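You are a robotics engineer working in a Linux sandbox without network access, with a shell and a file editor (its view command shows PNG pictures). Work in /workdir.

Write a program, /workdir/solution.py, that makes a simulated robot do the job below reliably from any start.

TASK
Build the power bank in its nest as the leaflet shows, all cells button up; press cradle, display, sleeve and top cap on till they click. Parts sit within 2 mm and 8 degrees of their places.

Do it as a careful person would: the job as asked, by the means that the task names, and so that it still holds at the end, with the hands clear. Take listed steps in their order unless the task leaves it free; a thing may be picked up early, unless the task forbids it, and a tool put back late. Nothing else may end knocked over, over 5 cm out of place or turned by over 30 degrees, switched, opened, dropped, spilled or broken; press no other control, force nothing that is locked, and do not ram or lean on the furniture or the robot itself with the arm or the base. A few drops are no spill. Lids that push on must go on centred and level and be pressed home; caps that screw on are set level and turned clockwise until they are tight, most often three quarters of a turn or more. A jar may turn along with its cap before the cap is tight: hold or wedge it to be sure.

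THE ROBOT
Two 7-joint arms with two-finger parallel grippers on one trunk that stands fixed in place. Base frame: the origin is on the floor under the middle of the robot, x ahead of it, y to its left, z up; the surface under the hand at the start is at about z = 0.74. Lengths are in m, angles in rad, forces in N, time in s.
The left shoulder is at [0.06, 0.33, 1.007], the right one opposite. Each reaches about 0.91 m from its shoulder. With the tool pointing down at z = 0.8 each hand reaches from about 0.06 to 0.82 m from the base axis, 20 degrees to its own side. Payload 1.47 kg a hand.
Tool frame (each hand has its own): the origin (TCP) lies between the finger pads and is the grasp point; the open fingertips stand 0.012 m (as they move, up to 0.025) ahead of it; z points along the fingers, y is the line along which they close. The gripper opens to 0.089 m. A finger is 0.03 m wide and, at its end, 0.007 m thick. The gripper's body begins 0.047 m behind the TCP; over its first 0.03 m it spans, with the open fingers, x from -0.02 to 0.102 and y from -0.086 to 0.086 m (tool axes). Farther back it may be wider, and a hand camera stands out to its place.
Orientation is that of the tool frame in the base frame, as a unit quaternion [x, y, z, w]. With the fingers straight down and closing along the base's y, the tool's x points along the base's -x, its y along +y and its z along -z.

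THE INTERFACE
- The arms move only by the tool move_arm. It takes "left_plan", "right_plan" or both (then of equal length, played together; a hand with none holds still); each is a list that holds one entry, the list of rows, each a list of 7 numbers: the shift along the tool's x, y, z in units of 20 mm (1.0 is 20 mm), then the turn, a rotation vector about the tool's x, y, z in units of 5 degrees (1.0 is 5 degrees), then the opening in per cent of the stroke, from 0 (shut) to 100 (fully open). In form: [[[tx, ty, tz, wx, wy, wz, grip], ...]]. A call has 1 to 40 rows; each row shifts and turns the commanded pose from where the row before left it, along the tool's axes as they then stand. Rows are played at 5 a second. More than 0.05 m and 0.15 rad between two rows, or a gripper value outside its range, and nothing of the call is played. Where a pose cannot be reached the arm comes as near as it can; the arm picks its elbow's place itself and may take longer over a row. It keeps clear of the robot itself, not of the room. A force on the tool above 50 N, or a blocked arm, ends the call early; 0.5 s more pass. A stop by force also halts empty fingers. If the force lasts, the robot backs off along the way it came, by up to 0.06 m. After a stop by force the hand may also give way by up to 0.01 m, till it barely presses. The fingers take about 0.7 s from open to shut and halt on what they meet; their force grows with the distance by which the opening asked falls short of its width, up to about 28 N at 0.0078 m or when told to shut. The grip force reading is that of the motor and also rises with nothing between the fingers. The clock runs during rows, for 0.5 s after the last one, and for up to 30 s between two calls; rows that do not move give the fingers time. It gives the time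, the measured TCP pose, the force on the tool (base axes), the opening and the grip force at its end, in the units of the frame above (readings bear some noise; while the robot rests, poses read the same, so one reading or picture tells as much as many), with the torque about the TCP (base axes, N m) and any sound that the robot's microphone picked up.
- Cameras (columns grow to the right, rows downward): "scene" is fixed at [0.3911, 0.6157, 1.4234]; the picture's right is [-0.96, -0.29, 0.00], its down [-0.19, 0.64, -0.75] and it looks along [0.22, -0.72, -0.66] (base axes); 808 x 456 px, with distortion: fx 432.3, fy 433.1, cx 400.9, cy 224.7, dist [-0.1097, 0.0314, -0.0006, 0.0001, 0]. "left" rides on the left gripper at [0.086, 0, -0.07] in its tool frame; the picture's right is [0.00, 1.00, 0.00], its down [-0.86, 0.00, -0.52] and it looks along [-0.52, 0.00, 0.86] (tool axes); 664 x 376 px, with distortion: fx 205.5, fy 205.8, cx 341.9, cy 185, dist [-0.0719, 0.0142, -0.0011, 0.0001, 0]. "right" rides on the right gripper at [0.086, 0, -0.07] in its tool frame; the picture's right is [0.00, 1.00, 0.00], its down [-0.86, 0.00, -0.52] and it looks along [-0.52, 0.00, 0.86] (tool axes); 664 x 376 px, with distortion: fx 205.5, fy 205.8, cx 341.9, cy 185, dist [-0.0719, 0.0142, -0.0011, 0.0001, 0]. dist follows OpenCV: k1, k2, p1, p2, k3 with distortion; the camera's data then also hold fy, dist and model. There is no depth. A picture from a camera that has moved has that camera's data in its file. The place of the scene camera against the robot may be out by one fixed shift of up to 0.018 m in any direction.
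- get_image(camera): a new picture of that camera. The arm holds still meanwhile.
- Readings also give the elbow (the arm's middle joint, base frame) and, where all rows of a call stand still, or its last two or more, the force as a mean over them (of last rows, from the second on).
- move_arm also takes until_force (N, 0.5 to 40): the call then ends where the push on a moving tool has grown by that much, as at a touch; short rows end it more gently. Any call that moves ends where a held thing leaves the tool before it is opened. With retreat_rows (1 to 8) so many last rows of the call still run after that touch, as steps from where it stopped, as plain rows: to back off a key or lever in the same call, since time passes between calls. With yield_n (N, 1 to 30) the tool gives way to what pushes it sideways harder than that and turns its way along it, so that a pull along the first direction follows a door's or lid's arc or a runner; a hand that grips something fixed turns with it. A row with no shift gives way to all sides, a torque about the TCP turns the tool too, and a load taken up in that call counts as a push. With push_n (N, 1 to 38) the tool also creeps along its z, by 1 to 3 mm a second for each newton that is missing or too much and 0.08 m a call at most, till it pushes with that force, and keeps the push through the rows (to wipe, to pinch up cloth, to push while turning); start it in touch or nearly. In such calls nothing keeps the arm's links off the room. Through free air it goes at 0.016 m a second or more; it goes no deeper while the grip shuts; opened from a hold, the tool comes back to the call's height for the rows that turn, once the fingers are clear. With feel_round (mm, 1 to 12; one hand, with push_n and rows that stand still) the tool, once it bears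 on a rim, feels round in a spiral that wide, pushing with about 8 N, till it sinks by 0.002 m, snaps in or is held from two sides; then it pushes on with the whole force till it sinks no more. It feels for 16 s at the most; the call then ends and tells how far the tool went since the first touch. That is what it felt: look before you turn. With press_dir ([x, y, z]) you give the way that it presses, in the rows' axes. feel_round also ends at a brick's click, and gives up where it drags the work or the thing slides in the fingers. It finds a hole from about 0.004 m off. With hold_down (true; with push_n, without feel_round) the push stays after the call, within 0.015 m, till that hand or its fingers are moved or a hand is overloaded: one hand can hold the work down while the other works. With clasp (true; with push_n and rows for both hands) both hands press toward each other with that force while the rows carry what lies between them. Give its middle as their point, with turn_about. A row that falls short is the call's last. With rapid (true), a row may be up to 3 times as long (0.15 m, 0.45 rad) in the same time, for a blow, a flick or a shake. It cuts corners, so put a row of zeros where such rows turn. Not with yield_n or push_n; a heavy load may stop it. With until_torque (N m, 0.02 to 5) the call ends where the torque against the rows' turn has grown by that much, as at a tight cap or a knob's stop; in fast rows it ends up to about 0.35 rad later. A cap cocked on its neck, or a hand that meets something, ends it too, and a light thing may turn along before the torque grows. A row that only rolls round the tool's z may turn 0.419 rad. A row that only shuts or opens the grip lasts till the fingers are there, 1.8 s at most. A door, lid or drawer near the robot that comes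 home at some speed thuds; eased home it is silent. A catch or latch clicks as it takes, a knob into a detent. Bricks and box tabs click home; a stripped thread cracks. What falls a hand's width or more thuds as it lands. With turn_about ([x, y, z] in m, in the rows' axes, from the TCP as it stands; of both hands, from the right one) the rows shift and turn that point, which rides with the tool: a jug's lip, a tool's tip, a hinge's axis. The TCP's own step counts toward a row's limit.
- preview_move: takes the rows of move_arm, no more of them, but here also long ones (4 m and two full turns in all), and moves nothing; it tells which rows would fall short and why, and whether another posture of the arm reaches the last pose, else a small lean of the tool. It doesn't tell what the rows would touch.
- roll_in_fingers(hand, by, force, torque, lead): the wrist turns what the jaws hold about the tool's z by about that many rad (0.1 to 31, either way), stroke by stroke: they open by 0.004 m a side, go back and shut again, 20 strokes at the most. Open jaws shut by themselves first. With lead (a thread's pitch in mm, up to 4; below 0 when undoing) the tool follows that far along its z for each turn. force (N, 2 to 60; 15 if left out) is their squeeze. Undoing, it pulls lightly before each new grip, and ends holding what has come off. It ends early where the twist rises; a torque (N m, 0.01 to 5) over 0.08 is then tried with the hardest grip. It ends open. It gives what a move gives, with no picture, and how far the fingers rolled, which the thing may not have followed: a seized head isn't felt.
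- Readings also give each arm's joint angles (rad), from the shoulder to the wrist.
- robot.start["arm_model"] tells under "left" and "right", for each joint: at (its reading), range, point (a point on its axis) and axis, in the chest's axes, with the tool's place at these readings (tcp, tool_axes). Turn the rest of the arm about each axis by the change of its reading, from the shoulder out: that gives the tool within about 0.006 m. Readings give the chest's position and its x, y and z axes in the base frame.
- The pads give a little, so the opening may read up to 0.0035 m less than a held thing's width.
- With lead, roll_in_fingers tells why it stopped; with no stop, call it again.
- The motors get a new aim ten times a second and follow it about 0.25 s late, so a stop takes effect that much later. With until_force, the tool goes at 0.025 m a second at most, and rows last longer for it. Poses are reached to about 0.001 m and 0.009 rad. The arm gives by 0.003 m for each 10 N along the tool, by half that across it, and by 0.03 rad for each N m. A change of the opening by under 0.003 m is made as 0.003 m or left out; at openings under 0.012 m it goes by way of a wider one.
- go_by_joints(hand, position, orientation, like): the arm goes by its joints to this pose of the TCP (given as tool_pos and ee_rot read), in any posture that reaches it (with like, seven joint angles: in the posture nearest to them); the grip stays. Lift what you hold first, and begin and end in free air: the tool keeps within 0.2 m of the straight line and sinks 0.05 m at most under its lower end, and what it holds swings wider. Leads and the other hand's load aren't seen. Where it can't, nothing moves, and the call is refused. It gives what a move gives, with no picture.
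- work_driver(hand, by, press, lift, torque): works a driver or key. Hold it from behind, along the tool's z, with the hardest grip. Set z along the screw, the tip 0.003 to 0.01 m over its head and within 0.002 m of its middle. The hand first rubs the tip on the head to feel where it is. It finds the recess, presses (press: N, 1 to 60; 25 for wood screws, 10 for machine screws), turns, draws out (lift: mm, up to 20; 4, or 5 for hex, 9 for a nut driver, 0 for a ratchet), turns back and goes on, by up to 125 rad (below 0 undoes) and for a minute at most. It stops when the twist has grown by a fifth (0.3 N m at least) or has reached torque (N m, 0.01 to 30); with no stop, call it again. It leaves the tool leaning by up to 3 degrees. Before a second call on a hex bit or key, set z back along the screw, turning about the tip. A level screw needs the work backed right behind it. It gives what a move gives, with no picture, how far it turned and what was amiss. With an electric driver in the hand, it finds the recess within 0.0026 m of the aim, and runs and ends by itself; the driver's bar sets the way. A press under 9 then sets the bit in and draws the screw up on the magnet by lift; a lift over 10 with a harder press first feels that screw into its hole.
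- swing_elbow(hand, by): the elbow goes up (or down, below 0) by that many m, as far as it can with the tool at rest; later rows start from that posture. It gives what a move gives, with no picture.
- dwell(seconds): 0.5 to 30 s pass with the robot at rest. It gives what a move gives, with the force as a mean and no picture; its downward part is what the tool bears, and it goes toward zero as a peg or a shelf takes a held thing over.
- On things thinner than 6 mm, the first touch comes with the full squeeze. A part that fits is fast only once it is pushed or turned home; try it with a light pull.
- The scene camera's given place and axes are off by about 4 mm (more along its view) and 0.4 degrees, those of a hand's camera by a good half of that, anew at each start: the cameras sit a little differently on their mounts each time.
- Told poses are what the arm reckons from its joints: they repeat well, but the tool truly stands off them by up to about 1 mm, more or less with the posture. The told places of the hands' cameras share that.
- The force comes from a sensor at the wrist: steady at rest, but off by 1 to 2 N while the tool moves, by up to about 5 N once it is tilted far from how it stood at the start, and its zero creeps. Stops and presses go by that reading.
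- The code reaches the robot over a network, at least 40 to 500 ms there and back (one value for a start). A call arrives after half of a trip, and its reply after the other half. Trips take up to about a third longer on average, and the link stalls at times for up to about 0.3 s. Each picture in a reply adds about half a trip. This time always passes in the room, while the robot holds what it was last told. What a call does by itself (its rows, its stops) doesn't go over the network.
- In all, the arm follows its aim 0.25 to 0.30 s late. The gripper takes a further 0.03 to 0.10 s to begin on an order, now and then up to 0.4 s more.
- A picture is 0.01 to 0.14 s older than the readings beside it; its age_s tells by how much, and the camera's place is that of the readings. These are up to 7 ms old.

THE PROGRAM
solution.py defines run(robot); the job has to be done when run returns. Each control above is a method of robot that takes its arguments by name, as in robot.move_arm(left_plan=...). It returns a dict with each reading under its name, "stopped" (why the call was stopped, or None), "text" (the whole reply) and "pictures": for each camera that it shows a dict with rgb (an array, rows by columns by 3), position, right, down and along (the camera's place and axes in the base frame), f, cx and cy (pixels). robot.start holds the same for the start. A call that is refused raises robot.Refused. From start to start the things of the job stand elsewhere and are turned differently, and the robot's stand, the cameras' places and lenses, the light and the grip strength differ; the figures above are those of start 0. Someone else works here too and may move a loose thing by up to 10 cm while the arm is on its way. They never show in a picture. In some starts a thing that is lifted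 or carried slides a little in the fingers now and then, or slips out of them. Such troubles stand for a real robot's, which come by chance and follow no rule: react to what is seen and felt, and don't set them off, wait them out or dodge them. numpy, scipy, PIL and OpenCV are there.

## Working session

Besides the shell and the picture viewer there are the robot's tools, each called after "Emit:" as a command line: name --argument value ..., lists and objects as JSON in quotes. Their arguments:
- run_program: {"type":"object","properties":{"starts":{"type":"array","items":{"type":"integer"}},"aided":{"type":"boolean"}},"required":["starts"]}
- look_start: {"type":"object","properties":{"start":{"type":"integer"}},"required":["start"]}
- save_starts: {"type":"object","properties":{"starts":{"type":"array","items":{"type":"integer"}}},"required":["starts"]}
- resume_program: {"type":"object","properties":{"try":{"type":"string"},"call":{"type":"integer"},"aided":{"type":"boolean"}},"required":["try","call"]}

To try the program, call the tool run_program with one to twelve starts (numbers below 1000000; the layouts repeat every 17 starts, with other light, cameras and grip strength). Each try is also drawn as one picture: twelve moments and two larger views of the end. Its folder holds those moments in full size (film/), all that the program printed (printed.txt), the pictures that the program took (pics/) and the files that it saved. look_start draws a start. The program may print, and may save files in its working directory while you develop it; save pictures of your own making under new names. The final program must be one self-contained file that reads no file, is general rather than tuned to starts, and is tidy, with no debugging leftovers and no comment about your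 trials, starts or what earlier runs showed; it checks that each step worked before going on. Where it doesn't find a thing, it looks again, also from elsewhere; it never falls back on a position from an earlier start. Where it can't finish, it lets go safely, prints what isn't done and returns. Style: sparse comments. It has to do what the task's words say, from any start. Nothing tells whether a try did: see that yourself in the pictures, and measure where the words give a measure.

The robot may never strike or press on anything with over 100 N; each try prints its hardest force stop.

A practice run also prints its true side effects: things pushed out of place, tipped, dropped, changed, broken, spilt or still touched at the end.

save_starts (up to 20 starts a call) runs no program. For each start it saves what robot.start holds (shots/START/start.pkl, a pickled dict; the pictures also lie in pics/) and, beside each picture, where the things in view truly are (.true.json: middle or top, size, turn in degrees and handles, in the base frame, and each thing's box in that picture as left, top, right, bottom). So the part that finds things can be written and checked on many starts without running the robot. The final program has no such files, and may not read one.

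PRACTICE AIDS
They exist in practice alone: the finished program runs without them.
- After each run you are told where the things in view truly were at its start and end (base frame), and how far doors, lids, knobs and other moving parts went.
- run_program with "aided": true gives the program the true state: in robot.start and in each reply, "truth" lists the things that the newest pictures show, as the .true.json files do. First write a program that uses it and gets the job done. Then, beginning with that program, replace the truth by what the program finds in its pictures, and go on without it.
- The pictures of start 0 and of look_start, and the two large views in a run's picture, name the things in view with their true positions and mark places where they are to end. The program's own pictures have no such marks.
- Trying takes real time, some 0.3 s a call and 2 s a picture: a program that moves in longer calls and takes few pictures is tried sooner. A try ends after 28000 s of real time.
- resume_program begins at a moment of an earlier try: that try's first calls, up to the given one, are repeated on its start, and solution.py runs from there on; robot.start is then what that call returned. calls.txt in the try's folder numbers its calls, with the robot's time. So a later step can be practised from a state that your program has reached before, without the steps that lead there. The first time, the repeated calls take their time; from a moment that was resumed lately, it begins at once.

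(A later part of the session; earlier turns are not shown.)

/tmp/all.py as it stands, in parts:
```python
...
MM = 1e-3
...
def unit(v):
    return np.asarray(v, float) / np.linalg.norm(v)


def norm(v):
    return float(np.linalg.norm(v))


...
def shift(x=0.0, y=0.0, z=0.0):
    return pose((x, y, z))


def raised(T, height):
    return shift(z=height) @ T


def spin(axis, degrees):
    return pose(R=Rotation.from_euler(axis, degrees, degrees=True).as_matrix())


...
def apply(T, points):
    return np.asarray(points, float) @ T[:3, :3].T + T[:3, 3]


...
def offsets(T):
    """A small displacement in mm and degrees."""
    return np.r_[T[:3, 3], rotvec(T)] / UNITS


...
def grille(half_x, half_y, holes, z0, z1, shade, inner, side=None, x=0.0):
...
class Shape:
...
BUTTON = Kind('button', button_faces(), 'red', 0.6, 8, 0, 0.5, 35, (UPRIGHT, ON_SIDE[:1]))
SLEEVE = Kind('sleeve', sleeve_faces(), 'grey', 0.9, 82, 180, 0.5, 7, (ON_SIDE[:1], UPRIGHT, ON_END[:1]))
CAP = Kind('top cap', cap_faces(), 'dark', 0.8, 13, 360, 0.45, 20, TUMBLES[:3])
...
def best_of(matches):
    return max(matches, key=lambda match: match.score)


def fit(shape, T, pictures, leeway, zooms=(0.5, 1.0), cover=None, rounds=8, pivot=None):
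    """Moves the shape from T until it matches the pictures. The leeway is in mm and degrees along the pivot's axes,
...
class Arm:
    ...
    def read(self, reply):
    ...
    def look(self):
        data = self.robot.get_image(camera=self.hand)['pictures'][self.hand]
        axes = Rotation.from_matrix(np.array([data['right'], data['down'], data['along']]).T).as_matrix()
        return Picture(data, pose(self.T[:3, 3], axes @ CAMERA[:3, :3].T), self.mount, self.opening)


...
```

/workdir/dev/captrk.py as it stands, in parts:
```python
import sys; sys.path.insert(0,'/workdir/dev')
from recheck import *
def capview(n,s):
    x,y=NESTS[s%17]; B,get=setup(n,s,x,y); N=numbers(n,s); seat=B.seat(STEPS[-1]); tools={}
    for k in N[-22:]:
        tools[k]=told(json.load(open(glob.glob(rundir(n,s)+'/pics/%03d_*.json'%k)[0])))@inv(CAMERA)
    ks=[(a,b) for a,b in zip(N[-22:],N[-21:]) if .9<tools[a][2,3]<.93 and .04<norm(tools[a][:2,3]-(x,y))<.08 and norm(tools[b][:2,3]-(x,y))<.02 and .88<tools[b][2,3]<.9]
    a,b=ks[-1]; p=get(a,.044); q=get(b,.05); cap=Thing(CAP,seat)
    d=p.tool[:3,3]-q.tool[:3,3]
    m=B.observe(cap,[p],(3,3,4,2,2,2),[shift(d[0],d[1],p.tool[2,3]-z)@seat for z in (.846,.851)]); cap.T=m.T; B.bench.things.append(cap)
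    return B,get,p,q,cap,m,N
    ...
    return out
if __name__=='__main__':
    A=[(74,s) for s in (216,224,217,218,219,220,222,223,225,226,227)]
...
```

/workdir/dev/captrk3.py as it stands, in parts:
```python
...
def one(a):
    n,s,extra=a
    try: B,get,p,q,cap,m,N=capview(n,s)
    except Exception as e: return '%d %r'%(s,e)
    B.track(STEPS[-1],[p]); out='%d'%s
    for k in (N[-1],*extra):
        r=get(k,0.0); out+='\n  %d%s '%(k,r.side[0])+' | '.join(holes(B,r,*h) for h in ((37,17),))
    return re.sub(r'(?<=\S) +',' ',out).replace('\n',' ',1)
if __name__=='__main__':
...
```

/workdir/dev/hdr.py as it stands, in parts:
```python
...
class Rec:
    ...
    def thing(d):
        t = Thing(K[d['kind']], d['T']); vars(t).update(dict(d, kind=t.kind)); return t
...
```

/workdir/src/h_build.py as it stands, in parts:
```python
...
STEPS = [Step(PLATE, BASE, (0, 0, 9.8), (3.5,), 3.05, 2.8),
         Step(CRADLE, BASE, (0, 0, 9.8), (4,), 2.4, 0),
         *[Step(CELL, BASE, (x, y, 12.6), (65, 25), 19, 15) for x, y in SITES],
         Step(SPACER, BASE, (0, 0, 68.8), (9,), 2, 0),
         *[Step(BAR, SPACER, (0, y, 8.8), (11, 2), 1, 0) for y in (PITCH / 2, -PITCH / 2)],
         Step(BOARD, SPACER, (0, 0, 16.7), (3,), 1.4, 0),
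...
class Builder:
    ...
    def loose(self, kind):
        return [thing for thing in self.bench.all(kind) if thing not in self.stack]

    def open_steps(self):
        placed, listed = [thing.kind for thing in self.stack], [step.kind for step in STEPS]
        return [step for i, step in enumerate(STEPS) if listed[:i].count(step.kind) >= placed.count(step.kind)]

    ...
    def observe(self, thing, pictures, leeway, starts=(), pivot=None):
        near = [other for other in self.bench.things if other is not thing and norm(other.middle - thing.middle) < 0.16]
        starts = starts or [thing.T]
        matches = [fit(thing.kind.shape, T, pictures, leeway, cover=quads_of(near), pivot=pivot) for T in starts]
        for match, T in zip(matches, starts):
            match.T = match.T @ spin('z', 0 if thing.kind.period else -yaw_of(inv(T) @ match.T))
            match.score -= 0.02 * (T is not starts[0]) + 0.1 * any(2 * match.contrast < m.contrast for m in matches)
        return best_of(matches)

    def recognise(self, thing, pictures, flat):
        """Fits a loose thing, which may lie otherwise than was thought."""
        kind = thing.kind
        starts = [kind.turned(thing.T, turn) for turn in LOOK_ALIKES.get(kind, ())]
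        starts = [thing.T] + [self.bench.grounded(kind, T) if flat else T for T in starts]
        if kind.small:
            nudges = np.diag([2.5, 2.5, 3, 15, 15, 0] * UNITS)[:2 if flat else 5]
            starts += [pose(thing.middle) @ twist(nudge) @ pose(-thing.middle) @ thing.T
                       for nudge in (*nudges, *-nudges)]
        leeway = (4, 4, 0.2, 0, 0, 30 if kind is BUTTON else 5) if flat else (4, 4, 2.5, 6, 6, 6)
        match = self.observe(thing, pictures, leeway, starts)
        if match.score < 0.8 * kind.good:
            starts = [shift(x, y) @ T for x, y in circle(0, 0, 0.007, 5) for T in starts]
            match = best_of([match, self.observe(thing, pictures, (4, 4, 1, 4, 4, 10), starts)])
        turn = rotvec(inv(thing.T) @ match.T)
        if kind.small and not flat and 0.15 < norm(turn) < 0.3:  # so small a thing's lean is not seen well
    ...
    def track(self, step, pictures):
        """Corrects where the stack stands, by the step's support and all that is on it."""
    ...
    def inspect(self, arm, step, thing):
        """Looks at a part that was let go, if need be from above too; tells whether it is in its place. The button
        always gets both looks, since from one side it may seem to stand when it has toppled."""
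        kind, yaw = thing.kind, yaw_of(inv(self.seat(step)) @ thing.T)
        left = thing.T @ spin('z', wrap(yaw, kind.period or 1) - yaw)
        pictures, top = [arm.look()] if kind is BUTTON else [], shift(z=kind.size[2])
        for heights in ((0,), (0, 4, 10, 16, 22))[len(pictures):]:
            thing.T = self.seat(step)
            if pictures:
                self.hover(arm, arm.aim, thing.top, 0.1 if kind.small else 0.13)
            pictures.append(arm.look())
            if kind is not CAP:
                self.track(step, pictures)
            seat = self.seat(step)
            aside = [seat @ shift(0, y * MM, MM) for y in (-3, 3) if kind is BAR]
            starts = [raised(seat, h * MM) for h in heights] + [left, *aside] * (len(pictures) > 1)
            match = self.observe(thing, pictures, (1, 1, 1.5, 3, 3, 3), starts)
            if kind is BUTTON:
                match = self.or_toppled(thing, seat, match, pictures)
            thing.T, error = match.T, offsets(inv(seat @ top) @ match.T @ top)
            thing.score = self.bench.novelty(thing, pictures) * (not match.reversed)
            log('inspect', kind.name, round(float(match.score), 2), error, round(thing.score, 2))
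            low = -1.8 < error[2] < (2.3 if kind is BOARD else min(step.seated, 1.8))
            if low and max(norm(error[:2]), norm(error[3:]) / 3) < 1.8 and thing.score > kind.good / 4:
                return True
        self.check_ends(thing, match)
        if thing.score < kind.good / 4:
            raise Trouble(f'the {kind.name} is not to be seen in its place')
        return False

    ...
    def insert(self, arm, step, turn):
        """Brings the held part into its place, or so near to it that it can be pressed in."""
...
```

View /tmp/b74s.png

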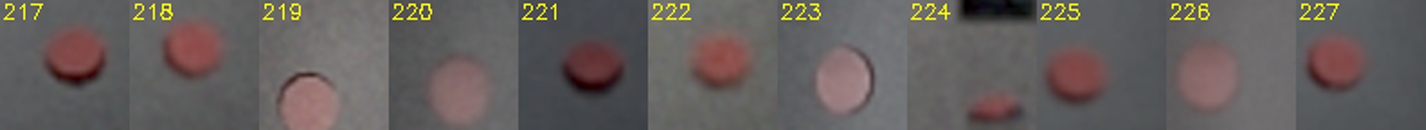

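```bash
cd /workdir; python3 - <<'E'
p='src/h_build.py'; s=open(p).read()
old='''            match.score -= 0.02 * (T is not starts[0]) + 0.1 * any(2 * match.contrast < m.contrast for m in matches)
        return best_of(matches)
'''
new='''            match.score -= 0.02 * (T is not starts[0]) + 0.1 * any(2 * match.contrast < m.contrast for m in matches)
        match = best_of(matches)
        if thing.kind is CAP and not self.loose(SLEEVE) and not any(arm.load for arm in self.arms):
            match.T = self.by_holes(match.T, pictures)
        return match

    def by_holes(self, T, pictures):
        """Places a cap that lies on the sleeve by its holes alone, since its edges pass for the sleeve's."""
        seat = self.seat(STEPS[-1])
        error = offsets(inv(seat) @ T)
        if max(norm(error[:2]), abs(error[2]), norm(error[3:])) > 8:
            return T
        level = raised(seat, np.clip(error[2], 1, 6) * MM) @ spin('z', error[5])
        blind = apply(level, Shape(grille(80, 60, [(0, 0, 37, 17)], 17, 17.1, 'blind', 'blind')).quads)
        starts = [level @ shift(x * MM, y * MM) for x, y in ((0, 0), (3.3, 0), (-3.3, 0), (0, 3), (0, -3))]
        return best_of([fit(CAP.shape, start, pictures, (2, 2, 0.8, 0.8, 0.8, 1), cover=blind, rounds=6)
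                        for start in starts]).T
'''
assert old in s; s=s.replace(old,new)
s=s.replace("thing.kind is CAP and not self.loose(SLEEVE) and not any","thing.kind is CAP and self.open_steps()[0].kind is CAP and not any")
old='''        """Looks at a part that was let go, if need be from above too; tells whether it is in its place. The button
        always gets both looks, since from one side it may seem to stand when it has toppled."""'''
new='''        """Looks at a part that was let go, if need be from above too; tells whether it is in its place. The button
        and the cap always get both looks, since from one side they may seem to sit right when they do not."""'''
assert old in s; s=s.replace(old,new)
old="pictures, top = [arm.look()] if kind is BUTTON else [], shift(z=kind.size[2])"
assert old in s; s=s.replace(old,"pictures, top = [arm.look()] if kind in (BUTTON, CAP) else [], shift(z=kind.size[2])")
open(p,'w').write(s)
E
cat > dev/captrk4.py <<'E'
import sys; sys.path.insert(0,'/workdir/dev')
from captrk import *
import captrk
def one(a):
    n,s,sets=a
    try: B,get,p,q,cap,m,N=capview(n,s)
    except Exception as e: return '%d %r'%(s,e)
    B.track(STEPS[-1],[p]); out='%d'%s; seat=B.seat(STEPS[-1]); cap.T=seat
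    class A: load=None
    B.arms2=B.arms; P=[[get(k,.05) for k in ks] for ks in sets or [(q.no,)]]; B.arms=[A]
    for ps in P:
        t=time.time(); m=B.observe(cap,ps,(1,1,1.5,3,3,3),[raised(seat,h*MM) for h in (0,4,10)]); out+=' | %s %.2f %s %.0fs'%([r.no for r in ps],m.score,offsets(inv(seat)@m.T).round(1),time.time()-t)
    return re.sub(r'(?<=\S) +',' ',out)
if __name__=='__main__':
    A=[(74,216,[(495,),(495,540)]),(74,224,[(777,),(777,792)]),(73,211,[(714,716),(753,),(755,),(757,)])]+[(74,s,()) for s in (217,218,219,221,222,223,225,226,227)]
    B=None
    for r in multiprocessing.Pool(2).imap(one,A): print(r,flush=True)
E
sed -i 's/    m=B.observe(cap,\[p\],(3,3,4,2,2,2)/    B.by_holes=lambda T,P:T; A0=B.arms; B.arms=[]; m=B.observe(cap,[p],(3,3,4,2,2,2)/; s/cap.T=m.T; B.bench.things.append(cap)/cap.T=m.T; B.bench.things.append(cap); B.arms=A0; del B.by_holes/' dev/captrk.py
time timeout 100 python3 dev/captrk4.py | grep -v "^track"; python3 dev/clean.py; cat src/*.py > /tmp/all.py; python3 dev/flake.py /tmp/all.py | grep -v "{'log'}"; grep -n "def still_suits" -A10 src/*.py
```

```text
216 | [495] 0.57 [-4.5 -0.5 1. -0. -0.5 -0.2] 1s | [495, 540] 0.45 [-5. -0.4 0.7 -0. -0.5 -0.1] 3s
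224 | [777] 0.51 [ 2.2 -0.8 1.1 -0. 0.2 0. ] 1s | [777, 792] 0.52 [ 1.6 -0.4 1.6 -0. 0.2 -0.3] 3s
211 | [714, 716] 0.55 [ 0.1 4. 1.2 0. -0.7 0.3] 3s | [753] 0.58 [-0.3 3.5 0.6 -0. -0.4 -0. ] 2s | [755] 0.54 [-0.2 3.8 0.8 -0. -0.5 0.2] 1s | [757] 0.57 [ 0. 3.8 0.7 -0. -0.7 0.3] 1s
217 | [881] 0.68 [ 0.5 0.3 2.1 0.1 -0.6 -0.1] 1s
218 | [565] 0.55 [-1.8 0.2 1.8 0. 0. 0.1] 1s
219 | [600] 0.54 [ 0.3 -0.8 2.3 0.1 -0.5 0.2] 1s
221 | [594] 0.52 [ 0.1 -0.1 1.6 0. 0.2 -0.2] 1s
222 | [629] 0.55 [ 0.4 -0.2 0.8 0. 0.2 -0.3] 1s
223 | [509] 0.60 [ 0.6 -0.3 2.2 -0. -0.2 -0.1] 1s
225 | [636] 0.59 [-0.1 -0.1 1.5 0. 0.2 -0.2] 1s
226 | [537] 0.57 [-0.4 0.1 1.7 0.1 -0.2 0.3] 1s
227 | [461] 0.59 [-2. -0.7 1.5 0.1 0.2 0.1] 1s
2393 lines; longest 120
unused []
unused methods []
unused attrs set()
src/g_plan.py:95:def still_suits(grasp, before, now):
src/g_plan.py-96-    change = offsets(inv(before @ grasp.hold) @ now @ grasp.hold)
src/g_plan.py-97-    return norm(change[:3]) < 6 and norm(change[3:]) < 10
src/g_plan.py-98-
src/g_plan.py-99-
src/g_plan.py-100-def wrist_cost(joints):
src/g_plan.py-101-    return 0.5 * (joints[6] / 2) ** 4 + 0.1 * joints[6] ** 2
src/g_plan.py-102-
src/g_plan.py-103-
src/g_plan.py-104-def cost_of(grasps):
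src/g_plan.py-105-    return sum(grasp.cost for grasp in grasps) if grasps else np.inf
real	0m22.402s
user	0m41.836s
sys	0m1.155s
```

```bash
cd /workdir; python3 - <<'E'
p='src/h_build.py'; s=open(p).read()
old='''        return best_of([fit(CAP.shape, start, pictures, (2, 2, 0.8, 0.8, 0.8, 1), cover=blind, rounds=6)
'''
new='''        steepest = max(pictures, key=lambda picture: unit((picture.frame - T)[:3, 3])[2])
        return best_of([fit(CAP.shape, start, [steepest], (2, 2, 0.8, 0.8, 0.8, 1), cover=blind, rounds=6)
'''
assert old in s; open(p,'w').write(s.replace(old,new))
E
sed -i 's/sets or \[(q.no,)\]/sets or [(q.no,N[-1])]/' dev/captrk4.py; timeout 100 python3 dev/captrk4.py | grep -v "^track"; python3 dev/clean.py; cat src/*.py > /tmp/all.py; python3 dev/flake.py /tmp/all.py | grep -v "{'log'}"; grep -n " log[(.]" solution.py; python3 -c "import ast;ast.parse(open('solution.py').read())"; rm -rf dev/src_v21; cp -r src dev/src_v21; cp solution.py dev/clean_v21.py; grep -n "def centred" -A28 solution.py
```

```text
216 | [495] 0.57 [-4.5 -0.5 1. -0. -0.5 -0.2] 1s | [495, 540] 0.45 [-5.1 -0.3 1. 0. -0.2 -0.1] 2s
224 | [777] 0.51 [ 2.2 -0.8 1.1 -0. 0.2 0. ] 1s | [777, 792] 0.52 [ 4.1 -0.1 1.1 -0. 0.1 -0. ] 2s
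211 | [714, 716] 0.55 [ 0. 3.9 1.2 0. -0.4 0.1] 2s | [753] 0.58 [-0.3 3.5 0.6 -0. -0.4 -0. ] 2s | [755] 0.54 [-0.2 3.8 0.8 -0. -0.5 0.2] 1s | [757] 0.57 [ 0. 3.8 0.7 -0. -0.7 0.3] 1s
217 | [881, 893] 0.45 [ 0.7 -0.1 1.3 -0. 0.3 -0.1] 2s
218 | [565, 574] 0.51 [-0.1 0.2 0.1 0.1 0.4 0.4] 2s
219 | [600, 613] 0.51 [-0.7 -1. 1.2 -0. -0.2 0.1] 2s
221 | [594, 606] 0.45 [ 0.9 -0.3 0.8 -0.1 0.1 -0.1] 2s
222 | [629, 638] 0.58 [-0.2 -0.4 0.5 -0.1 0.4 -0. ] 2s
223 | [509, 522] 0.50 [-0.1 -0.3 1. 0.1 -0.3 -0.1] 2s
225 | [636, 646] 0.54 [-0. -0.2 0.5 -0. 0.4 0.1] 1s
226 | [537, 547] 0.54 [-0.6 -0.3 0.6 0. -0.4 -0.1] 2s
227 | [461, 473] 0.51 [ 0. -0.5 -0. 0.1 0.4 0. ] 2s
2394 lines; longest 120
unused []
unused methods []
unused attrs set()
2294:    def centred(self, step, thing):
2295-        error = apply(inv(self.seat(step)), thing.middle)[:2] / MM
2296-        return np.abs(error).max() < 1.9 if step.kind is CAP else norm(error) < (5.5 if step.kind is BAR else 3.5)
2297-
2298-    def check_cap(self, arm, step, cap):
2299-        """The cap also clicks with its lip outside the sleeve, and then cannot be drawn off with one hand."""
2300-        self.hover(arm, arm.aim, cap.top, 0.13)
2301-        cap.T = self.observe(cap, [arm.look()], (1, 1, 1.5, 3, 3, 3), [self.seat(step)]).T
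2302-        if norm((cap.T - self.seat(step))[:2, 3]) > 2.5 * MM:
2303-            raise RuntimeError(f'the {CAP.name} has clicked beside its place')
2304-
2305-    def finish(self, arm, step, thing):
2306-        """Checks a part that was let go at its place and presses it if need be; tells whether it is home."""
2307-        kind = step.kind
2308-        seen = (kind not in CLICKING or kind is CAP and not self.clicked) and self.inspect(arm, step, thing)
2309-        done, seat = self.clicked if kind in CLICKING else seen, self.seat(step)
2310-        trust = {PLATE: 1, SPACER: 1, BAR: 1, BOARD: 0.5}.get(kind, 0) * done
2311-        error = offsets(inv(seat) @ thing.T) * (1, 1, 0, 0, 0, 1) * trust
2312-        if not done and self.centred(step, thing) and kind not in (BOARD, BUTTON):
2313-            done = {SLEEVE: self.press_sleeve, BAR: self.comb}.get(kind, self.press)(arm, step, thing)
2314-        if done and kind is CAP:
2315-            self.check_cap(arm, step, thing)
2316-        if done:
2317-            thing.T = seat @ twist(error * UNITS)
2318-            self.stack.append(thing)
2319-        return done
2320-
2321-    def button_stays(self):
2322-        """The button stands loose in its socket, so its step is gone over again before the cap hides it."""
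```

Emit:
run_program --starts '[216,224,228,229]'

```text
start 216: the program ran to its end; ended at 880 s after 484 calls; force stops 0; side effects: none; picture: runs/075_start216/film.png
truly, at the start (base frame, m): contact plate middle [0.495, 0.145, 0.755], turned -90.0 degrees; lithium cell middle [0.556, -0.083, 0.778], turned -123.0 degrees; lithium cell middle [0.762, -0.024, 0.77], turned -13.0 degrees; lithium cell middle [0.574, -0.139, 0.778], turned 155.0 degrees; lithium cell middle [0.687, -0.26, 0.778], turned 178.0 degrees; lithium cell middle [0.688, 0.074, 0.778], turned -128.0 degrees; lithium cell middle [0.638, -0.04, 0.778], turned 47.0 degrees; lithium cell middle [0.738, 0.045, 0.778], turned -179.0 degrees; lithium cell middle [0.598, -0.268, 0.778], turned -55.0 degrees; cell spacer middle [0.701, 0.184, 0.756], turned -36.0 degrees; contact bar middle [0.485, 0.27, 0.758], turned -90.0 degrees; contact bar middle [0.53, 0.27, 0.758], turned -90.0 degrees; charging board middle [0.6, 0.27, 0.76], turned -90.0 degrees; cell cradle middle [0.57, 0.145, 0.76], turned -90.0 degrees; charge display middle [0.655, 0.281, 0.751], turned -173.0 degrees; metal sleeve middle [0.37, -0.023, 0.763], turned 7.0 degrees
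truly, at the end (base frame, m): contact plate middle [0.57, 0.015, 0.757], turned -90.0 degrees; lithium cell middle [0.581, 0.046, 0.791], turned -157.0 degrees; cell spacer middle [0.57, 0.016, 0.825], turned -90.0 degrees; contact bar middle [0.56, 0.015, 0.828], turned -90.0 degrees; charging board middle [0.57, 0.015, 0.837], turned -90.0 degrees; power button cap middle [0.57, -0.014, 0.838], turned 106.0 degrees; cell cradle middle [0.57, 0.016, 0.77], turned -90.0 degrees; charge display middle [0.57, 0.009, 0.838], turned 90.0 degrees; metal sleeve middle [0.57, 0.016, 0.797], turned 90.0 degrees; top cap middle [0.57, 0.016, 0.841], turned -90.0 degrees; power bank base middle [0.57, 0.016, 0.755], turned -90.0 degrees
the power bank is built

start 224: the program ran to its end; ended at 1064 s after 634 calls; force stops 0; side effects: none; picture: runs/075_start224/film.png
truly, at the start (base frame, m): contact plate middle [0.495, 0.095, 0.755], turned -90.0 degrees; lithium cell middle [0.571, 0.04, 0.778], turned -30.0 degrees; lithium cell middle [0.548, 0.088, 0.778], turned -88.0 degrees; lithium cell middle [0.699, 0.077, 0.778], turned -116.0 degrees; lithium cell middle [0.622, -0.334, 0.778], turned 42.0 degrees; lithium cell middle [0.69, 0.004, 0.778], turned 117.0 degrees; lithium cell middle [0.564, -0.166, 0.778], turned 149.0 degrees; lithium cell middle [0.614, -0.187, 0.778], turned 80.0 degrees; lithium cell middle [0.581, -0.42, 0.749], turned 177.0 degrees; cell spacer middle [0.65, 0.095, 0.756], turned -90.0 degrees; contact bar middle [0.485, 0.22, 0.758], turned -90.0 degrees; contact bar middle [0.53, 0.22, 0.758], turned -90.0 degrees; charging board middle [0.6, 0.22, 0.76], turned -90.0 degrees; cell cradle middle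 [0.68, -0.083, 0.76], turned 179.0 degrees; charge display middle [0.718, 0.318, 0.745], turned 83.0 degrees; metal sleeve middle [0.45, -0.187, 0.769], turned -139.0 degrees
truly, at the end (base frame, m): cell spacer middle [0.571, -0.034, 0.825], turned -90.0 degrees; charging board middle [0.571, -0.034, 0.837], turned -90.0 degrees; power button cap middle [0.571, -0.063, 0.838], turned 130.0 degrees; charge display middle [0.571, -0.04, 0.838], turned 89.0 degrees; metal sleeve middle [0.571, -0.034, 0.797], turned 90.0 degrees; top cap middle [0.571, -0.034, 0.841], turned -90.0 degrees; power bank base middle [0.571, -0.034, 0.755], turned -90.0 degrees
the contact bar slipped out of the fingers; looking again
the contact bar is not home; looking again
the top cap slipped out of the fingers; looking again
the power bank is built

start 228: the program ran to its end; ended at 993 s after 527 calls; force stops 0; side effects: none; picture: runs/075_start228/film.png
truly, at the start (base frame, m): contact plate middle [0.495, 0.195, 0.755], turned -90.0 degrees; lithium cell middle [0.682, 0.147, 0.778], turned -170.0 degrees; lithium cell middle [0.608, -0.038, 0.778], turned 54.0 degrees; lithium cell middle [0.589, -0.134, 0.778], turned 159.0 degrees; lithium cell middle [0.584, -0.18, 0.778], turned 116.0 degrees; lithium cell middle [0.7, 0.183, 0.778], turned 116.0 degrees; lithium cell middle [0.737, -0.041, 0.778], turned -132.0 degrees; lithium cell middle [0.619, -0.009, 0.778], turned 18.0 degrees; lithium cell middle [0.719, -0.256, 0.778], turned 4.0 degrees; cell spacer middle [0.613, 0.215, 0.756], turned -32.0 degrees; contact bar middle [0.485, 0.32, 0.758], turned -90.0 degrees; contact bar middle [0.53, 0.32, 0.758], turned -90.0 degrees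; charging board middle [0.6, 0.32, 0.76], turned -90.0 degrees; power button cap middle [0.617, 0.107, 0.751], turned -55.0 degrees; cell cradle middle [0.696, 0.073, 0.76], turned 7.0 degrees; charge display middle [0.641, 0.4, 0.751], turned -166.0 degrees
truly, at the end (base frame, m): charging board middle [0.57, 0.065, 0.837], turned -90.0 degrees; power button cap middle [0.571, 0.036, 0.838], turned -136.0 degrees; charge display middle [0.57, 0.059, 0.838], turned 89.0 degrees; top cap middle [0.571, 0.065, 0.841], turned -91.0 degrees; green work board middle [0.59, 0.065, 0.752], turned -90.0 degrees
the power bank is built

start 229: the program ran to its end; ended at 958 s after 450 calls; force stops 0; side effects: none; picture: runs/075_start229/film.png
truly, at the start (base frame, m): contact plate middle [0.545, 0.095, 0.755], turned -90.0 degrees; lithium cell middle [0.786, -0.137, 0.778], turned 116.0 degrees; lithium cell middle [0.789, -0.183, 0.778], turned -142.0 degrees; lithium cell middle [0.644, -0.201, 0.778], turned -144.0 degrees; lithium cell middle [0.7, -0.261, 0.778], turned -90.0 degrees; lithium cell middle [0.632, -0.158, 0.778], turned 171.0 degrees; lithium cell middle [0.709, -0.096, 0.778], turned 75.0 degrees; lithium cell middle [0.775, -0.038, 0.778], turned -56.0 degrees; lithium cell middle [0.663, -0.362, 0.778], turned 7.0 degrees; cell spacer middle [0.738, 0.039, 0.756], turned 45.0 degrees; contact bar middle [0.535, 0.22, 0.758], turned -90.0 degrees; contact bar middle [0.58, 0.22, 0.758], turned -90.0 degrees; charging board middle [0.65, 0.22, 0.76], turned -90.0 degrees; cell cradle middle [0.644, 0.074, 0.76], turned 70.0 degrees; charge display middle [0.759, 0.29, 0.751], turned 44.0 degrees; metal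 sleeve middle [0.505, -0.145, 0.769], turned 57.0 degrees
truly, at the end (base frame, m): cell cradle middle [0.62, -0.035, 0.77], turned 91.0 degrees; metal sleeve middle [0.62, -0.035, 0.797], turned 91.0 degrees; top cap middle [0.62, -0.035, 0.841], turned -89.0 degrees
the power bank is built
```

```bash
cd /workdir; cmp solution.py runs/075_start229/solution.py && echo same; timeout 15 python3 dev/btn2.py 75; cp /tmp/a.png /tmp/b75.png; timeout 40 python3 dev/audit.py 75 216,.57,.015 224,.57,-.035 228,.57,.065 229,.62,-.035; python3 - <<'E'
import cv2,os,numpy as np
a=cv2.resize(cv2.imread('/tmp/b75.png')[:, :288],(840,210),interpolation=cv2.INTER_CUBIC)
if os.path.exists('/tmp/audit0.png'):
    b=cv2.imread('/tmp/audit0.png'); a=np.vstack([cv2.resize(a,(b.shape[1],210)),b])
cv2.imwrite('/tmp/last.png',a)
E
```

```text
same
4 4
```

View /tmp/last.png

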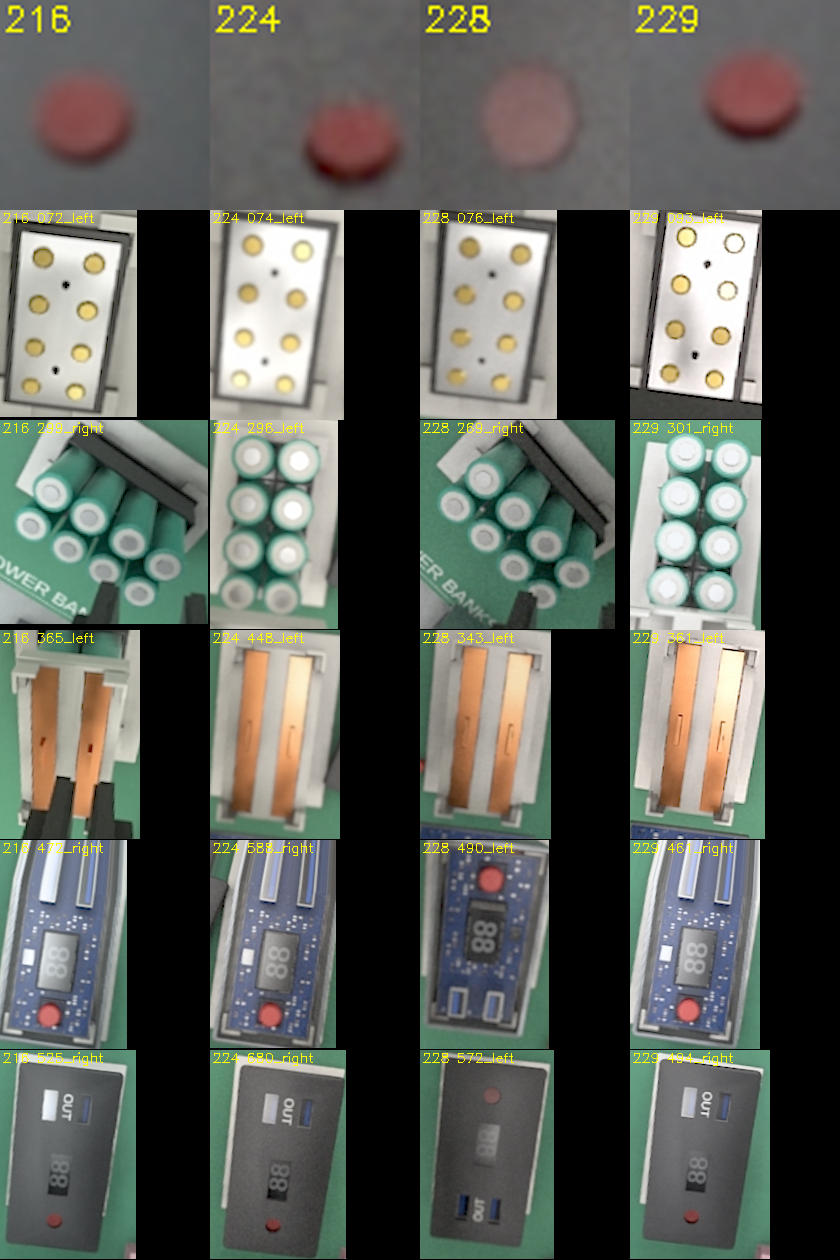

